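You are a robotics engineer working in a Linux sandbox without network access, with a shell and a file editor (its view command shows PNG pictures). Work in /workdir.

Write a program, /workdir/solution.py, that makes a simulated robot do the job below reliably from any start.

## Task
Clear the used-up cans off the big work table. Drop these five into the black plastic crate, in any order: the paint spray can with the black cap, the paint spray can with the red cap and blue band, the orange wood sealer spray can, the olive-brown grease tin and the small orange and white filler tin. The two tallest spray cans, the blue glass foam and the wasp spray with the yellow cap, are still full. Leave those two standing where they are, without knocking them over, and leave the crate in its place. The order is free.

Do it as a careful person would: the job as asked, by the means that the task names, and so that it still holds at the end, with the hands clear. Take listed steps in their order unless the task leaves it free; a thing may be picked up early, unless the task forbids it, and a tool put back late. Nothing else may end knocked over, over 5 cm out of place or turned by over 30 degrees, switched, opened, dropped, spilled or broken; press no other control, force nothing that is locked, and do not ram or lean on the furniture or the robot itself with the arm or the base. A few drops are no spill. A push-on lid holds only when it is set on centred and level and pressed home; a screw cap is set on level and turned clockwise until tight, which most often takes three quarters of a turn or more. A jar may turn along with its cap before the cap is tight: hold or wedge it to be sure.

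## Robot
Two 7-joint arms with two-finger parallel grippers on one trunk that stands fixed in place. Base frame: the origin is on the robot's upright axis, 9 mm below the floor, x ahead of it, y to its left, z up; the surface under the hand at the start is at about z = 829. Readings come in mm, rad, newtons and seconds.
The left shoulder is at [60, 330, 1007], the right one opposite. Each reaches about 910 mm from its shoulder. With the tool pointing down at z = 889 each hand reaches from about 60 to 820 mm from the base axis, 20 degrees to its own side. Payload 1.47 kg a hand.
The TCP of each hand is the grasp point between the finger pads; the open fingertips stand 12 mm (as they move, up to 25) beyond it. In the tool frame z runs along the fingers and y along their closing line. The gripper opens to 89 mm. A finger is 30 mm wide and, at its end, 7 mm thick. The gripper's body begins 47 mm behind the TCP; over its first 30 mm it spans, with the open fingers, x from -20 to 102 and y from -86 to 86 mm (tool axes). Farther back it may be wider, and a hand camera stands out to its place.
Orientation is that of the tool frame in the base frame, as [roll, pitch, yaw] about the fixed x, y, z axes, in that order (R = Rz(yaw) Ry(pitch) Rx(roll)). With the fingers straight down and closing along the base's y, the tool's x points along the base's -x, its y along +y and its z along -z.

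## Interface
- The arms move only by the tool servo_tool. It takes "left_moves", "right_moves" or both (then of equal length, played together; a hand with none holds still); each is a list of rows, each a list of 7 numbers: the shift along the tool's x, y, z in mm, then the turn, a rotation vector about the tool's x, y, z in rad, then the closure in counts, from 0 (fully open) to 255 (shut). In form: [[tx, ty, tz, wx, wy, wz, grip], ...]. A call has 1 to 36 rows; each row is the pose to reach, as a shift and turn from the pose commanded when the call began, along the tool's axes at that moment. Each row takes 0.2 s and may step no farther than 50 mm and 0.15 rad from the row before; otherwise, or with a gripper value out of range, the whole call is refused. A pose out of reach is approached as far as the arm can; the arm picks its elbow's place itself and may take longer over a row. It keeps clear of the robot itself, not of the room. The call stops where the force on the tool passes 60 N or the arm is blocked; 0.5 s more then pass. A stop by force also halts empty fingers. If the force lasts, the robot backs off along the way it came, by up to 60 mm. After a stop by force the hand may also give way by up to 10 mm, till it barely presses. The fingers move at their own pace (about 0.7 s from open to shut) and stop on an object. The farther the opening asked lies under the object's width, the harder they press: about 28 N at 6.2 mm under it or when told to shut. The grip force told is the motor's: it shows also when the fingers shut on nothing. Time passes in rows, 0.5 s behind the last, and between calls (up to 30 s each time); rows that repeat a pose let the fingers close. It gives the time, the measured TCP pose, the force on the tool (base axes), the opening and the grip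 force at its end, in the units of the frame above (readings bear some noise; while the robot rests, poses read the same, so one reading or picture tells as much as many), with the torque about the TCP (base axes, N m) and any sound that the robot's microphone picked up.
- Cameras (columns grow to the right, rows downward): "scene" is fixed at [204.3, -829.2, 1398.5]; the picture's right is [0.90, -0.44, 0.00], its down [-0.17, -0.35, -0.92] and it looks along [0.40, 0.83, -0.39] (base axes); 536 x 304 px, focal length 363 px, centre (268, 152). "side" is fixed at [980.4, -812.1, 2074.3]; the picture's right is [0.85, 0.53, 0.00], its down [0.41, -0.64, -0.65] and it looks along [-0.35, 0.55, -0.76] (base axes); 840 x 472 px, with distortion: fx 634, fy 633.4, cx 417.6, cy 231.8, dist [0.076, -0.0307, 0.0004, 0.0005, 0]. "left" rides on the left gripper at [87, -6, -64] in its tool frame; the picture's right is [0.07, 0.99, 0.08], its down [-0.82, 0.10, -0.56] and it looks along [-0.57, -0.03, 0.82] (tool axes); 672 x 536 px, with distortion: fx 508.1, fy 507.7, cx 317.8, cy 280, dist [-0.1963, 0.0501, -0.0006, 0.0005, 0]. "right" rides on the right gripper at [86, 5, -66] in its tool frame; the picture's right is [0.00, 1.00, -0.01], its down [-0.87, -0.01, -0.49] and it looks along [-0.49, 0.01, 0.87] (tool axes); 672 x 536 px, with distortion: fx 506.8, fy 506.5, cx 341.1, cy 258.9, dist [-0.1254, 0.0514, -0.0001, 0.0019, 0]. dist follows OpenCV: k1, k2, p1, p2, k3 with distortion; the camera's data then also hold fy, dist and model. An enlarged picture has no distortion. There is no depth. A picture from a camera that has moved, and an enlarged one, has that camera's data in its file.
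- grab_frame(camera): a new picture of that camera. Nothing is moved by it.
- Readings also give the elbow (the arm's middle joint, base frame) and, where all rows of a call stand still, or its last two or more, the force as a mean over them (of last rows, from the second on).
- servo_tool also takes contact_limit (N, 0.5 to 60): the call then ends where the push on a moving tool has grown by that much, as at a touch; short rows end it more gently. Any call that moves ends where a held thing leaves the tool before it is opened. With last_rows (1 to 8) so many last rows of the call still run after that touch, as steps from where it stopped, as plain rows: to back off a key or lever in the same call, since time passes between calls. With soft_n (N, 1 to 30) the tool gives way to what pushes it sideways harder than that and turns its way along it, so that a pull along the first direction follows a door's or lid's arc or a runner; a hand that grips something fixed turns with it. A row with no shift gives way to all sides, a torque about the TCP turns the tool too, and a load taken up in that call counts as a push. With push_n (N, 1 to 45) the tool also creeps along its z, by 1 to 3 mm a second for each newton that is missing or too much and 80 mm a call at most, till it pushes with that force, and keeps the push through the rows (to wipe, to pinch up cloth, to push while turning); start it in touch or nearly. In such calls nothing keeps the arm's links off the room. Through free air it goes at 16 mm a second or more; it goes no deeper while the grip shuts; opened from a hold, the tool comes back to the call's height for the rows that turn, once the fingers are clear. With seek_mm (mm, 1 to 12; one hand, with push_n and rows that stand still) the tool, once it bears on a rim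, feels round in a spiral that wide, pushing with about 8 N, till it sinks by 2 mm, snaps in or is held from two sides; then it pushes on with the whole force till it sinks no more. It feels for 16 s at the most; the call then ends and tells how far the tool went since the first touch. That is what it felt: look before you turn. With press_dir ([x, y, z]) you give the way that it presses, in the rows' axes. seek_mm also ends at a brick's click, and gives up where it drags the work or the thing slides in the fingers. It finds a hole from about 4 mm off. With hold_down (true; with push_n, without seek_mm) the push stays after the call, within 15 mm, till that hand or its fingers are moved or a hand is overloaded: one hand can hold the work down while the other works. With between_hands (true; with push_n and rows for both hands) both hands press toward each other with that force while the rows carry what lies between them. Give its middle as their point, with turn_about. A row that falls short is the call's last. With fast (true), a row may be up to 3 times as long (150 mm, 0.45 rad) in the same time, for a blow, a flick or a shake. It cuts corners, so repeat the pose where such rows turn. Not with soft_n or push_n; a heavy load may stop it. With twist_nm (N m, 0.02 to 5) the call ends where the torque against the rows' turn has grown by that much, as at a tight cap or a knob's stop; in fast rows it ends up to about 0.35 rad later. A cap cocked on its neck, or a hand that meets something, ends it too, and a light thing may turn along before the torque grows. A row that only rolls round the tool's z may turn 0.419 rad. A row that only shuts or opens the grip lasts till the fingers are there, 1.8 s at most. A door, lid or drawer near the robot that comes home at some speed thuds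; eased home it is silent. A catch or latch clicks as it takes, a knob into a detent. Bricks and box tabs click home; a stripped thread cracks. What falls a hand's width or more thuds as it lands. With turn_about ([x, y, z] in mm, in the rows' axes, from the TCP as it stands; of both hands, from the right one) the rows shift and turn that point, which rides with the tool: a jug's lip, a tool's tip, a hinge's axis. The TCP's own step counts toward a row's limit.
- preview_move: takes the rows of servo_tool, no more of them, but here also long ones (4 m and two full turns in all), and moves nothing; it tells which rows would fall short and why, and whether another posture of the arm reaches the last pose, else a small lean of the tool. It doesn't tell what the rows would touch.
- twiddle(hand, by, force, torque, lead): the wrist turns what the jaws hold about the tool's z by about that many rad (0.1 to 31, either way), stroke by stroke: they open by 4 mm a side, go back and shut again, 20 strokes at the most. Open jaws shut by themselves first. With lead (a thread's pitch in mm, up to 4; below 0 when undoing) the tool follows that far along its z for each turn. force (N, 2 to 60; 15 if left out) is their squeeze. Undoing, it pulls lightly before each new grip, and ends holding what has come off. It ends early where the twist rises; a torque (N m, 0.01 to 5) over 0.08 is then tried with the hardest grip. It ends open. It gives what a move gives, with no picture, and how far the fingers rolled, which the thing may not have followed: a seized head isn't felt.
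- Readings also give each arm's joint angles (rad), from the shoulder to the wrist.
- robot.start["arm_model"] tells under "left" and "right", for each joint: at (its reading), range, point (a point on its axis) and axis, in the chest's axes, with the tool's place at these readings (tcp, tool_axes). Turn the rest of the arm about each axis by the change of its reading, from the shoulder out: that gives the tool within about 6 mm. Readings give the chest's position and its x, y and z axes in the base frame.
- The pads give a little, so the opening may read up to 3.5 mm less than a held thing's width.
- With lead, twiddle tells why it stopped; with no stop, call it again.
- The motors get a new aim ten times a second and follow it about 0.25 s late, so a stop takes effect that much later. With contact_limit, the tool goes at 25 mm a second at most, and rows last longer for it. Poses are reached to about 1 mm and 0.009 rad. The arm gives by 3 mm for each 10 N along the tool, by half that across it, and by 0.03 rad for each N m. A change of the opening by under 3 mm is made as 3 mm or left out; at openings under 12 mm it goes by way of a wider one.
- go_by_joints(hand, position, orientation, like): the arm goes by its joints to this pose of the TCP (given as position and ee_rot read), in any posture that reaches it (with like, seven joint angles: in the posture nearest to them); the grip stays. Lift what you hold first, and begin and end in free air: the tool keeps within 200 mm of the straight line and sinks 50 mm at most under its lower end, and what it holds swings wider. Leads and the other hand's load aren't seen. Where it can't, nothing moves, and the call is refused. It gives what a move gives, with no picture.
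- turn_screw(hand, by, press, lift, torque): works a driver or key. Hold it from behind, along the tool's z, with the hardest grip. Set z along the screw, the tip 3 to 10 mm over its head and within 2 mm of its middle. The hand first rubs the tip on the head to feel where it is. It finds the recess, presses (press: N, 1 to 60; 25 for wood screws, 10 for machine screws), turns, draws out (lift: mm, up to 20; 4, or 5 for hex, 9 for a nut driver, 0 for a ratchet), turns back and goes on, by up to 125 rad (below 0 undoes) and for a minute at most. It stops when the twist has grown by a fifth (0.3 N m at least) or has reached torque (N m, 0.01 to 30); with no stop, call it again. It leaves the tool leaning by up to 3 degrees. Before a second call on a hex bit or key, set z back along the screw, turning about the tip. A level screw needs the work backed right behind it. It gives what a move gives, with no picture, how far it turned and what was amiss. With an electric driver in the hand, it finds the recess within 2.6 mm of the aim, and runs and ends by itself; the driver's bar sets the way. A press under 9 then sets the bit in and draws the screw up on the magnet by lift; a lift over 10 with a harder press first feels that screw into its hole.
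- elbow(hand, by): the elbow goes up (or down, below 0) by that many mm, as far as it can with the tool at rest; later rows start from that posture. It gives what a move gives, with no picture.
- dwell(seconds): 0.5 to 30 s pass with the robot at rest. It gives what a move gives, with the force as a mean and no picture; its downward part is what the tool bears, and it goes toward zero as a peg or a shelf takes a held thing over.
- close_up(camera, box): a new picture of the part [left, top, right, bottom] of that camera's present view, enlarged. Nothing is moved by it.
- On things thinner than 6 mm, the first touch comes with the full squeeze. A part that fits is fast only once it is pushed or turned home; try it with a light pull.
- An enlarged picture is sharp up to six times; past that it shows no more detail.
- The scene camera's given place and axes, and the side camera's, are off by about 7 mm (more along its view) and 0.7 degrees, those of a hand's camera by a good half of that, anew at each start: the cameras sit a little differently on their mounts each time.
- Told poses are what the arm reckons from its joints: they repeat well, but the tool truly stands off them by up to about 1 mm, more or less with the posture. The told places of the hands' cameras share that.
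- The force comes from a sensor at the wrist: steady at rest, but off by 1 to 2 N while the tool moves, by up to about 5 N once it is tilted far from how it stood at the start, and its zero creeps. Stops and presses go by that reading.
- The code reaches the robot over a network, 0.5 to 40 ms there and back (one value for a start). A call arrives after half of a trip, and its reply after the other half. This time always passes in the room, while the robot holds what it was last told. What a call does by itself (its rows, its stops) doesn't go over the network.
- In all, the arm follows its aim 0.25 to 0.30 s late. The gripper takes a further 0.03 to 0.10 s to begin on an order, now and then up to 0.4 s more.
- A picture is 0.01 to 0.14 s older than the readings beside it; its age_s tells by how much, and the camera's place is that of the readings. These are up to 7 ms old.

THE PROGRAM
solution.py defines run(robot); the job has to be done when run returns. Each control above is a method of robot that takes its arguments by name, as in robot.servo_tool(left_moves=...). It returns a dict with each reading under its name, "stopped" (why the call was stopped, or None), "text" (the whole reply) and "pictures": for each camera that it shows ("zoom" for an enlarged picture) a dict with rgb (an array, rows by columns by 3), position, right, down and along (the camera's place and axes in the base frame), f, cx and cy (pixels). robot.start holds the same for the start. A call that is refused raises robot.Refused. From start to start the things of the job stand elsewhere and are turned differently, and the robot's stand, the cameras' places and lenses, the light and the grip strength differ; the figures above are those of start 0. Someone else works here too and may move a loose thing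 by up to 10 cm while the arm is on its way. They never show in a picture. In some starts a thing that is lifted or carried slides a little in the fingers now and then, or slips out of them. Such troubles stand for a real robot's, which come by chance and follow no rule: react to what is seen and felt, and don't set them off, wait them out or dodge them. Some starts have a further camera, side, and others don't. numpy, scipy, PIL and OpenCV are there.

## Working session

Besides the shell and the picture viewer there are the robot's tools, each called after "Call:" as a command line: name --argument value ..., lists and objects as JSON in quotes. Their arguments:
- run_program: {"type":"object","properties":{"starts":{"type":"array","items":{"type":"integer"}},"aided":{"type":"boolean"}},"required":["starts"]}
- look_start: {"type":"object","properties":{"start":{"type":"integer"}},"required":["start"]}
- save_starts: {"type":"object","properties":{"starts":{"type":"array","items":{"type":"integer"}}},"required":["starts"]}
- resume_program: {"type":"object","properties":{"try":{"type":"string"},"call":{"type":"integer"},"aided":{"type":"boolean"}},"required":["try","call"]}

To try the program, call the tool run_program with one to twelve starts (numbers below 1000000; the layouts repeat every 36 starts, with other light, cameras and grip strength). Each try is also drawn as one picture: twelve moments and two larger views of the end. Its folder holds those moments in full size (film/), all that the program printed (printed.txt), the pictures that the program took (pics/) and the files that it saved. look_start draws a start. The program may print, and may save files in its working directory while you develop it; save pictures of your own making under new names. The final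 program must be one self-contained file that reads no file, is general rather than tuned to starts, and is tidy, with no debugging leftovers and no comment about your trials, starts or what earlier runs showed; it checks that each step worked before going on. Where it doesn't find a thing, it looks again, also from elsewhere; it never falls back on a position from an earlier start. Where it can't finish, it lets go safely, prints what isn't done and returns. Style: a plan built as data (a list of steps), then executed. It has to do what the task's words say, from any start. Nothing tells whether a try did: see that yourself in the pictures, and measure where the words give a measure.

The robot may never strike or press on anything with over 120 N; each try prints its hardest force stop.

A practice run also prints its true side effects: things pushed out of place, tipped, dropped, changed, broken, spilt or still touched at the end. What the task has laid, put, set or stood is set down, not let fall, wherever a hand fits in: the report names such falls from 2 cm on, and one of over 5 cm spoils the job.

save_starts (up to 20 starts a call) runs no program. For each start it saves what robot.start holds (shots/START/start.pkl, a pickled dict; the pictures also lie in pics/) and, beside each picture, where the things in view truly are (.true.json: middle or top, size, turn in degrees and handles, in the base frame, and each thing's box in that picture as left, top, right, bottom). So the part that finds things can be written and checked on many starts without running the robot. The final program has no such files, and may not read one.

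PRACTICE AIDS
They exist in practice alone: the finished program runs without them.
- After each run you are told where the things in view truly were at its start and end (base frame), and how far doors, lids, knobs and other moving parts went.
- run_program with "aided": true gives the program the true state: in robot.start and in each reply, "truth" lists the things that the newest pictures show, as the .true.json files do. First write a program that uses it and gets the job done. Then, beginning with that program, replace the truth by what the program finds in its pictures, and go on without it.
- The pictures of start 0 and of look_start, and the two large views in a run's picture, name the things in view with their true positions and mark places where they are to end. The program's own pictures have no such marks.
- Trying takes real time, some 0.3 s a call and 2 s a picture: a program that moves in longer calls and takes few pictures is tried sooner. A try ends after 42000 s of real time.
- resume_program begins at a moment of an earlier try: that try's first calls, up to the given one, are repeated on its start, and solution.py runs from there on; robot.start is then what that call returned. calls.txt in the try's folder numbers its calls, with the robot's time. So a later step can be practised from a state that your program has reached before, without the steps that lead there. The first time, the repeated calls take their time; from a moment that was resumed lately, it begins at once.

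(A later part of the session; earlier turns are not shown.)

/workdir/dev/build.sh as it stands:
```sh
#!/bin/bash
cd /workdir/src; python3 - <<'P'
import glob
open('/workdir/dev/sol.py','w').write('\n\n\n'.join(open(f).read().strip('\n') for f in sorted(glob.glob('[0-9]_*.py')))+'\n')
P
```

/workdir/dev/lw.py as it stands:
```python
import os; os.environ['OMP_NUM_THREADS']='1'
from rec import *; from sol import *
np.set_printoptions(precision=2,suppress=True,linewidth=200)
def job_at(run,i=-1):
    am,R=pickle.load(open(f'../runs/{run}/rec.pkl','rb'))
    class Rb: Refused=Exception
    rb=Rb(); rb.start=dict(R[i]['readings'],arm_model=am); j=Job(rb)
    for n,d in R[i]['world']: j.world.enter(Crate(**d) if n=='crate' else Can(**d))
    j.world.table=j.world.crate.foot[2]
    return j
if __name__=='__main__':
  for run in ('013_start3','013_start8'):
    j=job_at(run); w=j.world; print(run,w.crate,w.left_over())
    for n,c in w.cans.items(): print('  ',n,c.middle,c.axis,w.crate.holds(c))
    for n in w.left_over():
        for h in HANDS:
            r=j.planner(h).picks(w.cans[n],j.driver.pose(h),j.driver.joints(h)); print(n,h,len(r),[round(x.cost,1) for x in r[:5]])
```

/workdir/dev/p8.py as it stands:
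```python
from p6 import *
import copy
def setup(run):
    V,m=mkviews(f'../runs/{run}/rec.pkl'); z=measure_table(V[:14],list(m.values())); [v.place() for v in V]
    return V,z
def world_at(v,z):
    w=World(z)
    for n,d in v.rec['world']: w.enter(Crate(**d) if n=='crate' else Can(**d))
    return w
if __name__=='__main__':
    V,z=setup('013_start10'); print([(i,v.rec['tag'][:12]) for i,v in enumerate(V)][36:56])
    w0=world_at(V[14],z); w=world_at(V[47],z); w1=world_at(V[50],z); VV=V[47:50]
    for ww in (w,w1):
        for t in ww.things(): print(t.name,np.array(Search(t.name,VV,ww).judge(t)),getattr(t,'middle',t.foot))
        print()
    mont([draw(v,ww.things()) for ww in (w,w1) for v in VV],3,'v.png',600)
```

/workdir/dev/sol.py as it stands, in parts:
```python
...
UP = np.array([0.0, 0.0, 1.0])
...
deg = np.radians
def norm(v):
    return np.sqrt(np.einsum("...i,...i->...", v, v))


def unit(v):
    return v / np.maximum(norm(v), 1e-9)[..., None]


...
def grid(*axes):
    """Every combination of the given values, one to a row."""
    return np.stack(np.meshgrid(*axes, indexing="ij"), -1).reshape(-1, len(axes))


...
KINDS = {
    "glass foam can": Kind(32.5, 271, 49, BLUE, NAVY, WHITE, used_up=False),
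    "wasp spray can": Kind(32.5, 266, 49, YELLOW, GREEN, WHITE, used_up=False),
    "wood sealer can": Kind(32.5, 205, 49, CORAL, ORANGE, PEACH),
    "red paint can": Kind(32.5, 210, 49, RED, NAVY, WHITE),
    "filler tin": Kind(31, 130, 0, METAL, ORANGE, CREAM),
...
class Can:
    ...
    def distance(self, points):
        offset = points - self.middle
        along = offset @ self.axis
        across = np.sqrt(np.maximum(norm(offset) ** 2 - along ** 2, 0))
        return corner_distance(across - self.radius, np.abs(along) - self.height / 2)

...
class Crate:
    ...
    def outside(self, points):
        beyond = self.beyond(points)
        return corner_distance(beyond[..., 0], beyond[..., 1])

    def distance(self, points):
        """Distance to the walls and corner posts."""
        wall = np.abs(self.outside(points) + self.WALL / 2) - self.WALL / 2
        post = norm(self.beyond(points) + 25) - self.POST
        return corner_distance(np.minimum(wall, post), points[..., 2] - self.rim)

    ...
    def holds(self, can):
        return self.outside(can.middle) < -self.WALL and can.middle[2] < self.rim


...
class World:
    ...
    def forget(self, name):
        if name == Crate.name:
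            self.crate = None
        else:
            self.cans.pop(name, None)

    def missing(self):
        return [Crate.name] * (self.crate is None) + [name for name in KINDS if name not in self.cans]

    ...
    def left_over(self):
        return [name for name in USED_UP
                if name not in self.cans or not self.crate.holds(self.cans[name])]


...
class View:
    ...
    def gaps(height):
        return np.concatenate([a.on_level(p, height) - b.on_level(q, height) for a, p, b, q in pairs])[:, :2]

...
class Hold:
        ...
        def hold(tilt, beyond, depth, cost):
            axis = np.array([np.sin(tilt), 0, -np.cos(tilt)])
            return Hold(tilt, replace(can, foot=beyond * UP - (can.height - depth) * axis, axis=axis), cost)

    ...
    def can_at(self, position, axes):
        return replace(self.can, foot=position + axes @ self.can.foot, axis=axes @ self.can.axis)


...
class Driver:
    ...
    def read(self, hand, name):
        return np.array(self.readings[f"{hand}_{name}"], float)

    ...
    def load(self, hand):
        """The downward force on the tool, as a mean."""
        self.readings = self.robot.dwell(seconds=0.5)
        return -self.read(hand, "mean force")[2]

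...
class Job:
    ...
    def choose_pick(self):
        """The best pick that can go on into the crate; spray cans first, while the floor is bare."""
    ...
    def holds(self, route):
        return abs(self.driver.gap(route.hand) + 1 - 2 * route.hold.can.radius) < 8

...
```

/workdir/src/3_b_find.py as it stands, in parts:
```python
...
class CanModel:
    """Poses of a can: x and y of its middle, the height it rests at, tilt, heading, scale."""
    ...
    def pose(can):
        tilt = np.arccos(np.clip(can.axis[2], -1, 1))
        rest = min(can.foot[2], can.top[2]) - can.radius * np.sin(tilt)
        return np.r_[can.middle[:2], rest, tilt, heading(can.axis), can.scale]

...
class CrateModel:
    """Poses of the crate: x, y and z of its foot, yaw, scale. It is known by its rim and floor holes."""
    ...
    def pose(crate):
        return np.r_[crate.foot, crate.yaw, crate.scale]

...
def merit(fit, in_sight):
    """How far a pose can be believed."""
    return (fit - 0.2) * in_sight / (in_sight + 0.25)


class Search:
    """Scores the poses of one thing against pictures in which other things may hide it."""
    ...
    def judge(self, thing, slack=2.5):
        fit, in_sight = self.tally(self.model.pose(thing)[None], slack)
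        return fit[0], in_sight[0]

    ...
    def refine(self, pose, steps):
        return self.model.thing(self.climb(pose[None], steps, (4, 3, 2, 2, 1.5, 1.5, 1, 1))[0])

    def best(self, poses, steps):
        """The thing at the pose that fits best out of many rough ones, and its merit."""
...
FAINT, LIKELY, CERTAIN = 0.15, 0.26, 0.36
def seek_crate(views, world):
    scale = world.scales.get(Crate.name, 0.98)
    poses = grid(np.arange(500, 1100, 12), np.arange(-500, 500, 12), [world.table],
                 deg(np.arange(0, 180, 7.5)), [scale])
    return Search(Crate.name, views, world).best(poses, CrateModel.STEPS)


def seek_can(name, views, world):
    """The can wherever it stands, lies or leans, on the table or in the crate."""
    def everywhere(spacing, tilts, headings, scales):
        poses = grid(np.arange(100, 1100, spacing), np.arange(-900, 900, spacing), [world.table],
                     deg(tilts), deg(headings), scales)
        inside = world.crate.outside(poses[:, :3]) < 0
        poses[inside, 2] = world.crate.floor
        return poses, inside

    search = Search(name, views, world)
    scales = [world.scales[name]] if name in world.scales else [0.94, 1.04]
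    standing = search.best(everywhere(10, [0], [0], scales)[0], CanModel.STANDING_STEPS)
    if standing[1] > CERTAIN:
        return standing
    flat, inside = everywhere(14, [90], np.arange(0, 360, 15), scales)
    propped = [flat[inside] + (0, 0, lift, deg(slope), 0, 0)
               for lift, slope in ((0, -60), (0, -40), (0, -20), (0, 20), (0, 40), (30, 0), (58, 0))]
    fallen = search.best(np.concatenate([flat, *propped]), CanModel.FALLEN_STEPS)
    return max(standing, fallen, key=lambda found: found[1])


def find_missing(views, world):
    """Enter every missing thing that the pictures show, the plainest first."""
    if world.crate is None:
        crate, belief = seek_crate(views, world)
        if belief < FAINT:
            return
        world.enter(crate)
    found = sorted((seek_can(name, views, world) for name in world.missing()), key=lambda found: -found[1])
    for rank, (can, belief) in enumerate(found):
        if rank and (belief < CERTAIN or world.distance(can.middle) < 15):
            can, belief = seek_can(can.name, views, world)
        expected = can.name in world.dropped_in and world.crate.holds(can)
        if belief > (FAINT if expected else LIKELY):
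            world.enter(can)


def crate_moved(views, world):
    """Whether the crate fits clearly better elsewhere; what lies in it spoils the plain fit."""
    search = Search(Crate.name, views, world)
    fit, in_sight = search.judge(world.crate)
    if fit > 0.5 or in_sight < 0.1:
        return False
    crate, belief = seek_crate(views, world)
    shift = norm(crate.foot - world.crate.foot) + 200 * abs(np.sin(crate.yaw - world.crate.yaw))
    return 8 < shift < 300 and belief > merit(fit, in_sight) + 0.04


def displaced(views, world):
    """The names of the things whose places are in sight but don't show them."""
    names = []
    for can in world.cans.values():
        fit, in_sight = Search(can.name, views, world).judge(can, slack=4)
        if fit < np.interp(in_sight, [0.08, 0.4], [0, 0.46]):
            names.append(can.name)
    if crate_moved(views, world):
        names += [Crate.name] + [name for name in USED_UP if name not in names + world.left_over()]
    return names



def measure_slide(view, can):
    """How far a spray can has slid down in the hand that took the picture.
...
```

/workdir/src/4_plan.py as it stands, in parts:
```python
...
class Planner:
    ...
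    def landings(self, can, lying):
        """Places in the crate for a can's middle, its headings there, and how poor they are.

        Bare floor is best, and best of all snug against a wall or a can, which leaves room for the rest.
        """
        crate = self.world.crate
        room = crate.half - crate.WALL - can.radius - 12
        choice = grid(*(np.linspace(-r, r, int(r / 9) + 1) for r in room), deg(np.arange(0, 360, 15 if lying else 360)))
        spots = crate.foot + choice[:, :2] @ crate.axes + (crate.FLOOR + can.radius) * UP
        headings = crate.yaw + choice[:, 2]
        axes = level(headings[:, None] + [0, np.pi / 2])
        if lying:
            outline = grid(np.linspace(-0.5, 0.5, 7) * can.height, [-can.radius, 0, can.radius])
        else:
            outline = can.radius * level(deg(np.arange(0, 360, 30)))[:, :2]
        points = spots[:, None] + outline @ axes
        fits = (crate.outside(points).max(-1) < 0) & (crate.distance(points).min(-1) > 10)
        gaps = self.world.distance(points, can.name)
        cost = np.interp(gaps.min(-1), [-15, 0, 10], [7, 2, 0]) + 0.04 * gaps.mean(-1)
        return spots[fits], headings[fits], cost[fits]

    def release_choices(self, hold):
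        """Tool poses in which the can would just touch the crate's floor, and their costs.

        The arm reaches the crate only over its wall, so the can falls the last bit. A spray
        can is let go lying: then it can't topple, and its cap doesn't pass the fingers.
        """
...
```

```bash
cd /workdir/runs; ls 024_start24; cat 024_start24/printed.txt; for r in 023_start3 023_start4 024_start5 024_start6 024_start7 024_start16 024_start17 024_start18 024_start21 024_start23; do echo == $r; cat $r/printed.txt; done
```

```text
calls.txt
film
film.png
pics
printed.txt
rec.pkl
solution.py
  [14] .40 .54 .51 .46 .46 .47 .49 .47 
bla l 0.3/8.3 f51 s47 Could not hold the black paint can: it slid 47 mm in the fingers
  [22] bla m0.39 t0 d617 OUT 
bla l 0.3/8.3 f51   [33] bla m0.27 t31 d27 
red r 0.3/7.8 f122   [44] red m0.41 t89 d33 
woo l 0.6/6.7 f38 s64 Could not hold the wood sealer can: it slid 64 mm in the fingers
  [52] woo m0.50 t0 d449 OUT 
woo l 0.6/6.7 f38 s63 Could not hold the wood sealer can: it slid 63 mm in the fingers
  [60] woo m0.51 t0 d450 OUT 
woo l 0.6/6.7 f38 s65 Could not hold the wood sealer can: it slid 65 mm in the fingers
  [68] woo m0.50 t0 d449 OUT 
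woo l 0.6/7.1 f38 s55 Could not hold the wood sealer can: it slid 55 mm in the fingers
  [76] woo m0.49 t0 d436 OUT 
woo l 0.5/6.7 f38 s59 Could not hold the wood sealer can: it slid 59 mm in the fingers
  [84] woo m0.50 t0 d448 OUT 
woo l 0.5/6.7 f38   [95] woo m0.46 t90 d48 
gre r 0.3/4.5 f50U   [104] gre m0.41 t0 d11 
fil r 0.5/5.6 f80U   [113] fil m0.44 t0 d6 
Done: the five used-up cans are in the crate and the two full ones stand.
== 023_start3
  [14] .40 .49 .48 .47 .47 .48 .51 .41 
red r 0.3/5.9 f20   [25] red m0.47 t90 d16 
bla r 0.7/6.6 f53   [36] red m0.46 t91 bla m0.37 t91 d21 
woo r 0.8/10.7 f80   [47] woo m0.44 t89 d3 red m0.43 t90 bla m0.31 t91 
gre r 0.4/5.1 f80U   [56] gre m0.37 t0 d5 
fil r 0.6/9.0 f100U   [65] fil m0.45 t0 d2 
Done: the five used-up cans are in the crate and the two full ones stand.
== 023_start4
  [14] .36 .51 .50 .49 .48 .46 .47 .49 
red r 0.2/8.2 f50   [25] red m0.48 t91 d12 
woo l 0.5/12.7 f186   [36] red m0.46 t91 woo m0.42 t88 d27 
bla r 0.6/11.2 f100   [47] red m0.40 t88 bla m0.34 t91 d23 woo m0.37 t88 
fil r 0.3/5.8 f35U   [56] fil m0.46 t0 d9 
gre r 0.6/8.1 f185U   [65] red m0.38 t92 gre m0.33 t0 d23 bla m0.36 t91 
Done: the five used-up cans are in the crate and the two full ones stand.
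== 024_start5
  [14] .40 .45 .49 .45 .50 .42 .42 .46 
bla l 0.3/8.9 f160   [25] bla m0.44 t89 d49 
red r 0.3/7.1 f141   [36] red m0.42 t87 d7 
woo l 0.4/14.2 f163   [47] woo m0.36 t74 d106 
gre l 0.3/5.9 f65U   [56] gre m0.41 t0 d4 
fil r 0.3/5.2 f100U   [65] fil m0.40 t0 d3 
Done: the five used-up cans are in the crate and the two full ones stand.
== 024_start6
  [14] .41 .51 .48 .47 .46 .46 .48 .41 
red r 0.2/5.6 f5   [25] red m0.39 t89 d23 
bla l 0.3/8.0 f161   [36] bla m0.25 t92 d36 
woo r 0.6/10.8 f100   [47] woo m0.47 t91 d13 ['red paint can']
  [61] 
fil r 0.3/6.7 f100U   [70] fil m0.46 t0 d23 
gre r 0.9/5.1 f50U   [79] gre m0.32 t90 d133 
Done: the five used-up cans are in the crate and the two full ones stand.
== 024_start7
  [14] .40 .53 .49 .49 .48 .44 .47 .47 
red r 0.2/7.1 f161   [25] red m0.40 t89 d29 
bla l 0.4/11.0 f185   [36] bla m0.35 t87 d202 
woo r 0.5/7.5 f65   [47] woo m0.34 t88 d21 
gre r 0.7/5.5 f65U   [56] gre m0.28 t0 d5 
fil r 0.6/5.1 f65U   [65] fil m0.35 t0 d13 
Done: the five used-up cans are in the crate and the two full ones stand.
== 024_start16
  [14] .38 .52 .48 .48 .48 .48 .46 .45 
bla r 0.7/9.2 f161   [25] bla m0.42 t89 d70 
red l 0.5/7.9 f185   [36] red m0.39 t90 d15 
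woo r 0.9/8.1 f83 Could not lift the wood sealer can: stopped in row 8 (right hand): the held thing left the tool; the commanded pose is now the measured one
  [44] woo m0.47 t90 d375 OUT 
woo r 0.4/9.5 f103   [53] woo m0.44 t90 d54 
gre r 0.4/4.7 f80U   [62] gre m0.42 t0 d1 
fil l 0.5/7.4 f100U Could not carry the filler tin: stopped in row 10 (left hand): the held thing left the tool; the commanded pose is now the measured one
  [69] fil m0.30 t86 d275 OUT 
fil r 0.4/11.8 f83   [78] fil m0.47 t65 d105 
Done: the five used-up cans are in the crate and the two full ones stand.
== 024_start17
  [14] .37 .50 .50 .51 .47 .49 .43 .36 
red r 0.2/8.5 f83   [25] red m0.40 t89 d149 
bla l 0.3/9.9 f140   [36] bla m0.37 t88 d50 
woo r 0.5/9.0 f83   [47] woo m0.35 t91 d32 
fil r 0.3/7.4 f100U   [56] fil m0.35 t0 d6 
gre l 0.4/8.9 f185U   [65] gre m0.22 t0 d10 
Done: the five used-up cans are in the crate and the two full ones stand.
== 024_start18
  [14] .36 .52 .52 .50 .50 .49 .50 .44 
red r 0.3/8.6 f51   [25] red m0.37 t88 d64 
bla l 0.3/9.3 f141 Could not lift the black paint can: stopped in row 5 (left hand): the held thing left the tool; the commanded pose is now the measured one
  [33] bla m0.39 t89 d385 OUT 
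woo l 0.5/11.6 f143   [44] woo m0.39 t89 d100 
bla l 0.6/8.7 f163   [53] bla m0.36 t88 d24 
gre r 0.3/4.6 f65U   [62] gre m0.42 t0 d3 
fil l 0.5/5.6 f100U Could not lift the filler tin: stopped in row 8 (left hand): the held thing left the tool; the commanded pose is now the measured one
  [69] fil m0.46 t89 d279 OUT 
fil r 1.4/11.0 f80   [78] fil m0.44 t90 d54 ['red paint can']
  [92] ['red paint can']
  [106] 
Done: the five used-up cans are in the crate and the two full ones stand.
== 024_start21
  [14] .35 .50 .46 .48 .46 .44 .47 .40 
red r 0.3/8.3 f161   [25] red m0.40 t92 d7 
bla l 0.4/8.8 f185 Could not aim at the crate: the crate and the red paint can moved
  [33] ['crate', 'red paint can', 'black paint can']
  [36] cra m0.30 bla m0.43 t0 d352 OUT 
bla l 0.3/10.5 f186 Could not aim at the crate: the crate and the red paint can moved
  [44] ['crate', 'red paint can', 'black paint can']
  [47] cra m0.30 bla m0.44 t0 d350 OUT 
bla l 0.4/8.8 f185 Could not aim at the crate: the crate and the red paint can moved
  [55] ['crate', 'red paint can', 'black paint can']
  [58] cra m0.31 bla m0.44 t0 d350 OUT 
bla l 0.3/9.9 f188 Could not aim at the black paint can: the crate and the red paint can moved
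  [63] cra m0.30 
bla l 0.3/10.5 f186 Could not aim at the black paint can: the crate and the red paint can moved
  [68] cra m0.31 
bla l 0.3/10.5 f186 Could not aim at the black paint can: the crate and the red paint can moved
  [73] cra m0.30 
bla l 0.3/10.5 f186   [84] bla m0.31 t92 d198 
woo r 0.4/10.7 f140   [95] woo m0.41 t90 d54 
fil r 0.3/6.8 f80U   [104] fil m0.33 t0 d2 
gre l 0.4/5.8 f50U   [113] gre m0.31 t0 d2 
Done: the five used-up cans are in the crate and the two full ones stand.
== 024_start23
  [14] .42 .54 .50 .54 .48 .50 .44 .48 
red r 0.3/10.0 f141   [25] red m0.38 t89 d155 
woo r 0.4/7.1 f23   [36] woo m0.44 t90 d24 
bla l 1.5/9.8 f160   [47] bla m0.31 t90 d2 
gre l 0.3/5.2 f65U   [56] gre m0.37 t0 d2 
fil r 0.4/9.5 f160U   [65] fil m0.32 t0 d25 
Done: the five used-up cans are in the crate and the two full ones stand.
```

```bash
cd /workdir; python3 - <<'E'
p='src/3_b_find.py'; s=open(p).read()
a=s.index('def seek_can('); b=s.index('def find_missing(')
s=s[:a]+'''def rough_poses(scales, world):
    """The ways a can may rest, the likeliest first: each as many rough poses and the steps to refine them by."""
    def spread(spacing, tilt, headings):
        poses = grid(np.arange(100, 1100, spacing), np.arange(-900, 900, spacing), [world.table],
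                     [deg(tilt)], deg(headings), scales)
        inside = world.crate.outside(poses[:, :3]) < 0
        return poses[~inside], poses[inside] + (0, 0, Crate.FLOOR, 0, 0, 0)

    yield np.concatenate(spread(10, 0, [0])), CanModel.STANDING_STEPS
    yield spread(9, 90, np.arange(0, 360, 10))[1], CanModel.FALLEN_STEPS
    on_table, in_crate = spread(14, 90, np.arange(0, 360, 15))
    yield on_table, CanModel.FALLEN_STEPS
    propped = ((0, -60), (0, -40), (0, -20), (0, 20), (0, 40), (30, 0), (58, 0))
    yield np.concatenate([in_crate + (0, 0, lift, deg(slope), 0, 0) for lift, slope in propped]), CanModel.FALLEN_STEPS


def seek_can(name, views, world):
    """The can wherever it stands, lies or leans, on the table or in the crate."""
    search, found = Search(name, views, world), []
    for poses, steps in rough_poses([world.scales[name]] if name in world.scales else [0.94, 1.04], world):
        found.append(search.best(poses, steps))
        if found[-1][1] > CERTAIN:
            break
    return max(found, key=lambda one: one[1])


'''+s[b:]
a=s.index('def crate_moved('); b=s.index('def displaced(')
s=s[:a]+'''def crate_moved(views, world):
    """Whether the crate fits clearly better elsewhere; what lies in it spoils the plain fit."""
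    search = Search(Crate.name, views, world)
    fit, in_sight = search.judge(world.crate)
    if fit > 0.5 or in_sight < 0.1:
        return False
    here = search.refine(CrateModel.pose(world.crate), CrateModel.STEPS)
    crate, belief = seek_crate(views, world)
    shift = norm(crate.foot - world.crate.foot) + 200 * abs(np.sin(crate.yaw - world.crate.yaw))
    return 15 < shift < 300 and belief > merit(*search.judge(here)) + 0.04


'''+s[b:]
s=s.replace("    return names\n\n\n\ndef measure_slide","    return names\n\n\ndef measure_slide")
open(p,'w').write(s)
E
cd dev; ./build.sh; cat p6.py | head -30
cat > p13.py <<'E'
from p8 import *
import sys,time
for run in sys.argv[1:]:
    V,z=setup(run); sc=world_at(V[14],z).scales
    for i,v in enumerate(V):
        if v.rec['tag']=='review/clear_next_can' and i+1<len(V):
            w=world_at(v,z); w.scales=sc; w2=world_at(V[i+1],z)
            for n in w.missing():
                if n=='crate' or w.crate is None or n not in w2.cans: continue
                t=time.time(); c,m=seek_can(n,V[i-2:i+1],w); o=w2.cans[n]; mo=merit(*Search(n,V[i-2:i+1],w).judge(o))
                d=norm(c.middle-o.middle); a=np.degrees(np.arccos(min(1,c.axis@o.axis)))
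                if d>8 or a>10 or m<.3: print(run,i,n,f'old {mo:.2f} new {m:.2f} d{d:.0f} a{a:.0f} t{time.time()-t:.1f}',flush=True)
E
(python3 p13.py 024_start24 024_start5 024_start6 024_start7 024_start16 023_start3 023_start4 023_start8 > o1.txt 2>&1 &  python3 p13.py 024_start17 024_start18 024_start21 024_start23 023_start9 023_start10 023_start14 > o2.txt 2>&1; wait); cat o1.txt o2.txt
```

```text
import os; os.environ['OMP_NUM_THREADS']='1'
from rec import *; import time,sys
from sol import *
from mont import mont
np.set_printoptions(precision=2,suppress=True,linewidth=200)
def draw(v,things):
    im=show(v)
    for t in things:
        for p in ([np.concatenate(t.slices())] if isinstance(t,Can) else t.slices()[5::6]): cv2.polylines(im,[cv2.convexHull(np.clip(v.project(p),-9999,9999).astype(np.int32))],True,(0,255,0),1)
    return im
if __name__=='__main__':
  out=[]
  for s,n,idx in ((3,'filler tin',[18,22,26]),(4,'wood sealer can',[26,29]),(5,'filler tin',[-1,-2,-5]),(5,'grease tin',[-1,-2,-5])):
    V,m=mkviews(f'../runs/009_start{s}/rec.pkl'); z=S.measure_table(V[:12],list(m.values())); [v.place() for v in V]
    VV=[V[i] for i in idx]; T=tworld(VV[0].rec['truth']); t=time.time()
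    se=Search(CanModel(n),VV,T.things(n)); c=grid(np.arange(150,1050,14.),np.arange(-850,850,14.),[z],[np.pi/2],deg(np.arange(0,360,15)),[1.])
    p=se.best(c,np.array([1,1,.5,.005,.015,.003])); print(s,n,p,np.ravel(se.by_edges(p[None],2)),time.time()-t,[(x['centre'],x['tilt']) for x in VV[0].rec['truth'] if x['name']==n])
    out+=[draw(v,[se.model.thing(p),T.crate]) for v in VV[:2]]
    p=se.best(c[norm(c[:,:2]-p[:2])>70],np.array([1,1,.5,.005,.015,.003])); print('   second',p,np.ravel(se.by_edges(p[None],2)))
  mont(out,4,'v.png',480)
024_start24 32 black paint can old 0.27 new 0.38 d62 a119 t0.9
024_start24 43 black paint can old 0.28 new 0.34 d54 a62 t2.3
024_start5 46 wood sealer can old 0.35 new 0.17 d30 a16 t2.1
024_start6 35 black paint can old 0.24 new 0.33 d12 a174 t2.2
024_start7 55 grease tin old 0.28 new 0.28 d0 a0 t2.2
024_start16 68 filler tin old 0.30 new 0.30 d0 a0 t2.0
023_start4 46 black paint can old 0.22 new 0.21 d38 a27 t2.0
023_start8 68 wood sealer can old 0.36 new 0.12 d60 a9 t2.0
024_start18 52 red paint can old 0.26 new 0.30 d11 a4 t2.0
024_start18 52 black paint can old 0.34 new 0.25 d15 a172 t2.1
024_start21 83 black paint can old 0.31 new 0.34 d6 a11 t2.3
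024_start21 94 black paint can old 0.22 new 0.33 d64 a117 t2.4
024_start21 103 black paint can old 0.24 new 0.35 d63 a88 t2.2
023_start9 44 filler tin old 0.29 new 0.24 d882 a44 t1.9
023_start9 55 wood sealer can old 0.44 new 0.15 d39 a14 t2.2
023_start10 24 red paint can old 0.28 new 0.29 d3 a1 t2.2
023_start10 35 wood sealer can old 0.31 new 0.32 d21 a10 t2.3
023_start10 44 red paint can old 0.24 new 0.25 d2 a1 t2.1
023_start10 55 black paint can old 0.21 new 0.21 d0 a0 t2.2
```

```bash
cd /workdir/dev; cat > p13.py <<'E'
from p8 import *
import sys,time
for run in sys.argv[1:]:
    V,z=setup(run); sc=world_at(V[14],z).scales; drop=set(); w=world_at(V[14],z)
    for i,v in enumerate(V):
        if v.rec['tag']=='review/clear_next_can':
            wr=world_at(v,z)
            if wr.crate is None: continue
            for n in wr.missing(): w.forget(n)
            w.dropped_in|=set(w.missing()); VV=V[i-2:i+1]; old=dict(w.cans)
            t=time.time()
            for n in displaced(VV,w): w.forget(n)
            find_missing(VV,w); t=time.time()-t
            w2=world_at(V[i+1],z) if i+1<len(V) else None
            out=[]
            for n in KINDS:
                if n not in w.cans: out.append(n[:3]+' MISSING'); continue
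                c=w.cans[n]
                if old.get(n) is c: continue
                m=merit(*Search(n,VV,w).judge(c)); s=f'{n[:3]} {m:.2f}'
                if w2 and n in w2.cans:
                    o=w2.cans[n]; mo=merit(*Search(n,VV,w2).judge(o)); d=norm(c.middle-o.middle); a=np.degrees(np.arccos(min(1,c.axis@o.axis)))
                    if d>8 or a>10: out.append(s+f'(old {mo:.2f} d{d:.0f} a{a:.0f})'); continue
                if m<.3: out.append(s)
            if out: print(run,i,*out,f't{t:.0f}',flush=True)
E
(python3 p13.py 024_start24 024_start5 024_start6 024_start7 024_start16 023_start3 023_start4 023_start8 > o1.txt 2>&1 &  python3 p13.py 024_start17 024_start18 024_start21 024_start23 023_start9 023_start10 023_start14 > o2.txt 2>&1; wait); cat o1.txt o2.txt
```

```text
024_start24 32 bla 0.39(old 0.27 d60 a120) t1
024_start24 43 bla 0.33(old 0.28 d56 a61) t7
024_start24 94 bla 0.32(old 0.29 d16 a172) t5
024_start24 112 bla 0.22 t10
024_start5 46 bla 0.28 t11
024_start6 35 bla 0.36(old 0.25 d13 a174) t4
024_start6 46 red 0.27 bla 0.18(old 0.17 d150 a27) t14
024_start6 69 bla 0.18(old 0.16 d142 a91) t5
024_start6 78 red 0.27 bla 0.20 t13
024_start7 55 woo 0.21 gre 0.28 t6
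024_start7 64 woo 0.22 t8
024_start16 68 fil 0.30 t2
024_start17 46 bla 0.26 t9
024_start17 64 woo 0.27 gre 0.22 t6
024_start18 77 red 0.19 t8
024_start21 83 bla 0.35(old 0.31 d4 a13) t5
024_start21 94 bla 0.34(old 0.24 d65 a117) t9
024_start21 103 bla 0.35(old 0.24 d62 a89) t8
024_start21 112 woo 0.29 t8
023_start9 55 red 0.29 t10
023_start10 24 red 0.29 t4
023_start10 35 woo 0.32(old 0.31 d21 a10) t9
023_start10 44 red 0.28 gre 0.30 t8
023_start10 55 red MISSING bla 0.21 t9
023_start10 92 red MISSING bla 0.22 t11
023_start14 64 woo 0.25 t6
```

```bash
cd /workdir/dev; grep -n "def rough_poses" sol.py; cat > p14.py <<'E'
from lw import *
import sys,time
for run in sys.argv[1:]:
    am,R=pickle.load(open(f'../runs/{run}/rec.pkl','rb')); out=[]; seen=set()
    for i,r in enumerate(R):
        if r['tag'].startswith('aim') and not R[i-1]['tag'].startswith('aim'):
            j=job_at(run,i); w=j.world; key=tuple(w.left_over())
            if key in seen: continue
            seen.add(key); t=time.time(); p,d=j.choose_pick()
            if not p: out.append('none'); continue
            c=d.hold.can_at(*d.legs['lower'].end); pose=CanModel.pose(c); fall=pose[2]-w.crate.floor
            pts=np.linspace(c.foot,c.top,9); pts[:,2]=w.crate.floor+c.radius
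            if not c.upright:
                s=unit(np.cross(c.axis,UP))*c.radius; pts=np.concatenate([pts,pts+s,pts-s]); off=0
            else: off=c.radius
            g=min([o.distance(pts).min()-off for o in w.cans.values() if w.crate.holds(o)]+[99])
            out.append(f'{c.name[:3]}{p.hand[0]} f{fall:.0f}{"U"*bool(c.upright)} g{g:.0f} c{d.cost:.0f}|')
    print(run,f'x{w.crate.foot[0]:.0f} y{w.crate.foot[1]:.0f} yaw{np.degrees(w.crate.yaw):.0f}',*out,flush=True)
E
(python3 p14.py 024_start24 024_start5 024_start6 024_start7 024_start16 023_start3 023_start4 023_start8 > o1.txt 2>&1 &  python3 p14.py 024_start17 024_start18 024_start21 024_start23 023_start9 023_start10 023_start14 > o2.txt 2>&1; wait); cat o1.txt o2.txt
```

```text
747:def rough_poses(scales, world):
024_start24 x825 y10 yaw86 blal f51 g99 c8| redr f122 g15 c8| wool f38 g17 c7| grer f50U g19 c5| filr f100U g24 c5|
024_start5 x821 y-35 yaw94 blal f160 g99 c9| redr f141 g10 c7| wool f163 g-29 c14| grel f80U g20 c6| filr f100U g8 c5|
024_start6 x771 y-158 yaw89 redr f5 g99 c6| blal f161 g25 c8| woor f100 g-31 c11| filr f50U g15 c7| grer f20U g45 c6|
024_start7 x859 y-110 yaw87 redr f161 g99 c7| blal f185 g54 c11| woor f65 g14 c7| grer f65U g11 c5| filr f65U g39 c5|
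024_start16 x863 y-81 yaw90 blar f161 g99 c9| redl f185 g10 c8| woor f83 g3 c8| grer f80U g9 c5| fill f100U g-1 c7|
023_start3 x816 y-167 yaw85 redr f20 g99 c6| blar f53 g9 c6| woor f80 g-28 c11| grer f80U g16 c5| filr f35U g8 c9|
023_start4 x859 y-199 yaw83 redr f50 g99 c8| wool f186 g0 c13| blar f100 g-29 c11| filr f50U g17 c7| grer f185U g-1 c8|
023_start8 x778 y59 yaw90 blal f20 g99 c6| blal f160 g22 c7| woor f120 g-28 c12| grel f80U g1 c6| filr f100U g9 c5|
024_start17 x863 y-5 yaw-1 redr f83 g99 c9| blal f140 g73 c10| woor f83 g1 c9| filr f100U g2 c7| grel f185U g-3 c9|
024_start18 x838 y-136 yaw90 redr f51 g99 c9| blal f141 g30 c9| blal f163 g6 c9| grer f65U g10 c5| fill f100U g4 c6|
024_start21 x876 y-76 yaw99 redr f161 g99 c8| blal f185 g37 c9| woor f140 g22 c11| filr f80U g13 c7| grel f50U g19 c6|
024_start23 x822 y-5 yaw96 redr f141 g99 c10| woor f23 g11 c7| blal f160 g5 c10| grel f65U g13 c5| filr f160U g-3 c9|
023_start9 x862 y-107 yaw89 redr f161 g99 c9| blar f140 g3 c10| filr f65U g13 c5| woor f81 g-29 c12| grer f80U g9 c6|
023_start10 x834 y-87 yaw90 redr f36 g99 c8| woor f160 g6 c7| grer f80U g3 c6| blar f81 g-33 c12| filr f120U g5 c6|
023_start14 x851 y-184 yaw86 redr f160 g99 c7| blar f160 g8 c7| woor f183 g-0 c11| filr f80U g1 c7| grer f100U g6 c6|
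```

```bash
cd /workdir; python3 - <<'E'
p='src/4_plan.py'; s=open(p).read()
s=s.replace('''        Bare floor is best, and best of all snug against a wall or a can, which leaves room for the rest.
''','''        Bare floor is best, and best of all snug against a wall or a can, which leaves room for the rest.
        Worst is where a cap would take the blow.
''')
s=s.replace('''        cost = np.interp(gaps.min(-1), [-15, 0, 10], [7, 2, 0]) + 0.04 * gaps.mean(-1)
''','''        cost = np.interp(gaps.min(-1), [-15, 0, 10], [7, 2, 0]) + 0.04 * gaps.mean(-1)
        if can.cap:
            cost += np.interp(gaps[:, outline[:, 0] > can.height / 2 - can.cap].min(-1), [-10, 0], [3, 0])
        for below in self.world.cans.values():
            if below.cap and crate.holds(below):
                cap = below.top - below.cap / 2 * below.axis
                cost += np.interp(norm((points - cap)[..., :2]).min(-1), [25, 42], [5, 0])
''')
open(p,'w').write(s)
p='dev/p14.py'; s=open(p).read()
s=s.replace("            out.append(f'{c.name[:3]}{p.hand[0]}","            gc=min([norm((pts-(o.top-24*o.axis))[:,:2]).min()-off for o in w.cans.values() if w.crate.holds(o) and o.cap]+[99]); g=f'{g:.0f}/{gc:.0f}'\n            out.append(f'{c.name[:3]}{p.hand[0]}").replace("g{g:.0f} c","g{g} c")
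open(p,'w').write(s)
E
cd dev; ./build.sh
(python3 p14.py 024_start24 024_start5 024_start6 024_start7 024_start16 023_start3 023_start4 023_start8 > o1.txt 2>&1 &  python3 p14.py 024_start17 024_start18 024_start21 024_start23 023_start9 023_start10 023_start14 > o2.txt 2>&1; wait); cat o1.txt o2.txt
```

```text
024_start24 x825 y10 yaw86 blal f51 g99/99 c8| redr f122 g15/89 c8| wool f38 g17/59 c7| grer f50U g19/55 c5| filr f100U g24/56 c5|
024_start5 x821 y-35 yaw94 blal f160 g99/99 c9| redr f141 g10/99 c7| wool f161 g-25/42 c15| grel f80U g20/53 c6| filr f100U g8/77 c5|
024_start6 x771 y-158 yaw89 redr f5 g99/99 c6| blal f161 g25/63 c8| woor f101 g-28/53 c12| filr f50U g15/99 c7| grer f20U g45/65 c6|
024_start7 x859 y-110 yaw87 redr f161 g99/99 c7| blal f185 g54/85 c11| woor f65 g14/46 c7| grer f65U g11/42 c5| filr f65U g39/99 c5|
024_start16 x863 y-81 yaw90 blar f161 g99/99 c9| redl f185 g10/56 c8| woor f83 g3/59 c8| grer f80U g9/47 c5| fill f80U g-55/45 c10|
023_start3 x816 y-167 yaw85 redr f20 g99/99 c6| blar f53 g9/45 c6| woor f101 g-27/58 c12| grer f80U g16/53 c5| filr f35U g8/41 c9|
023_start4 x859 y-199 yaw83 redr f50 g99/99 c8| wool f186 g0/32 c16| blar f161 g-30/50 c13| filr f50U g17/49 c7| grer f100U g-39/56 c10|
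023_start8 x778 y59 yaw90 blal f20 g99/99 c6| blal f160 g22/64 c7| woor f140 g-27/47 c16| grel f80U g1/99 c6| filr f100U g9/46 c5|
024_start17 x863 y-5 yaw-1 redr f83 g99/99 c9| blal f140 g73/99 c10| woor f83 g1/38 c10| filr f100U g2/60 c7| grel f185U g-3/99 c9|
024_start18 x838 y-136 yaw90 redr f51 g99/99 c9| blal f141 g30/60 c9| blal f163 g6/98 c9| grer f65U g10/48 c5| fill f80U g18/58 c6|
024_start21 x876 y-76 yaw99 redr f161 g99/99 c8| blal f185 g37/68 c9| woor f140 g22/63 c11| filr f80U g13/50 c7| grel f50U g19/99 c6|
024_start23 x822 y-5 yaw96 redr f141 g99/99 c10| woor f23 g11/46 c7| blal f160 g5/51 c10| grel f65U g13/53 c5| filr f100U g-61/57 c12|
023_start9 x862 y-107 yaw89 redr f161 g99/99 c9| blar f140 g16/56 c10| filr f65U g13/99 c5| woor f101 g-28/50 c13| grer f80U g9/99 c6|
023_start10 x834 y-87 yaw90 redr f36 g99/99 c8| woor f160 g6/44 c7| grer f80U g3/95 c6| blar f161 g-31/61 c16| filr f120U g5/48 c6|
023_start14 x851 y-184 yaw86 redr f160 g99/99 c7| blar f103 g34/67 c8| woor f183 g-0/32 c14| filr f80U g1/40 c8| grer f100U g6/60 c6|
```

```bash
cd /workdir; sed -i 's/\[25, 42\], \[5, 0\]/[18, 32], [3, 0]/; s/\.min(-1), \[-10, 0\], \[3, 0\])/.min(-1), [-15, 0], [2, 0])/' src/4_plan.py; cd dev; ./build.sh
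(python3 p14.py 024_start5 024_start6 024_start16 023_start3 023_start4 > o1.txt 2>&1 &  python3 p14.py 023_start8 024_start23 023_start9 023_start10 > o2.txt 2>&1; wait); cat o1.txt o2.txt; cat sol.py hook.py > ../solution.py
```

```text
024_start5 x821 y-35 yaw94 blal f160 g99/99 c9| redr f141 g10/99 c7| wool f163 g-30/38 c15| grel f80U g20/53 c6| filr f100U g8/77 c5|
024_start6 x771 y-158 yaw89 redr f5 g99/99 c6| blal f161 g25/63 c8| woor f101 g-29/40 c12| filr f50U g15/99 c7| grer f20U g45/65 c6|
024_start16 x863 y-81 yaw90 blar f161 g99/99 c9| redl f185 g10/56 c8| woor f83 g3/59 c8| grer f80U g9/47 c5| fill f100U g-1/32 c7|
023_start3 x816 y-167 yaw85 redr f20 g99/99 c6| blar f53 g9/45 c6| woor f101 g-27/58 c12| grer f80U g16/53 c5| filr f35U g8/41 c9|
023_start4 x859 y-199 yaw83 redr f50 g99/99 c8| wool f186 g0/32 c13| blar f140 g-31/32 c13| filr f50U g17/49 c7| grer f185U g-1/28 c9|
023_start8 x778 y59 yaw90 blal f20 g99/99 c6| blal f160 g22/64 c7| woor f140 g-26/39 c14| grel f80U g1/99 c6| filr f100U g9/46 c5|
024_start23 x822 y-5 yaw96 redr f141 g99/99 c10| woor f23 g11/46 c7| blal f160 g5/51 c10| grel f65U g13/53 c5| filr f160U g-3/31 c10|
023_start9 x862 y-107 yaw89 redr f161 g99/99 c9| blar f140 g3/37 c10| filr f65U g13/99 c5| woor f141 g-31/41 c13| grer f80U g9/99 c6|
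023_start10 x834 y-87 yaw90 redr f36 g99/99 c8| woor f160 g6/44 c7| grer f80U g3/95 c6| blar f161 g-32/43 c15| filr f120U g5/48 c6|
```

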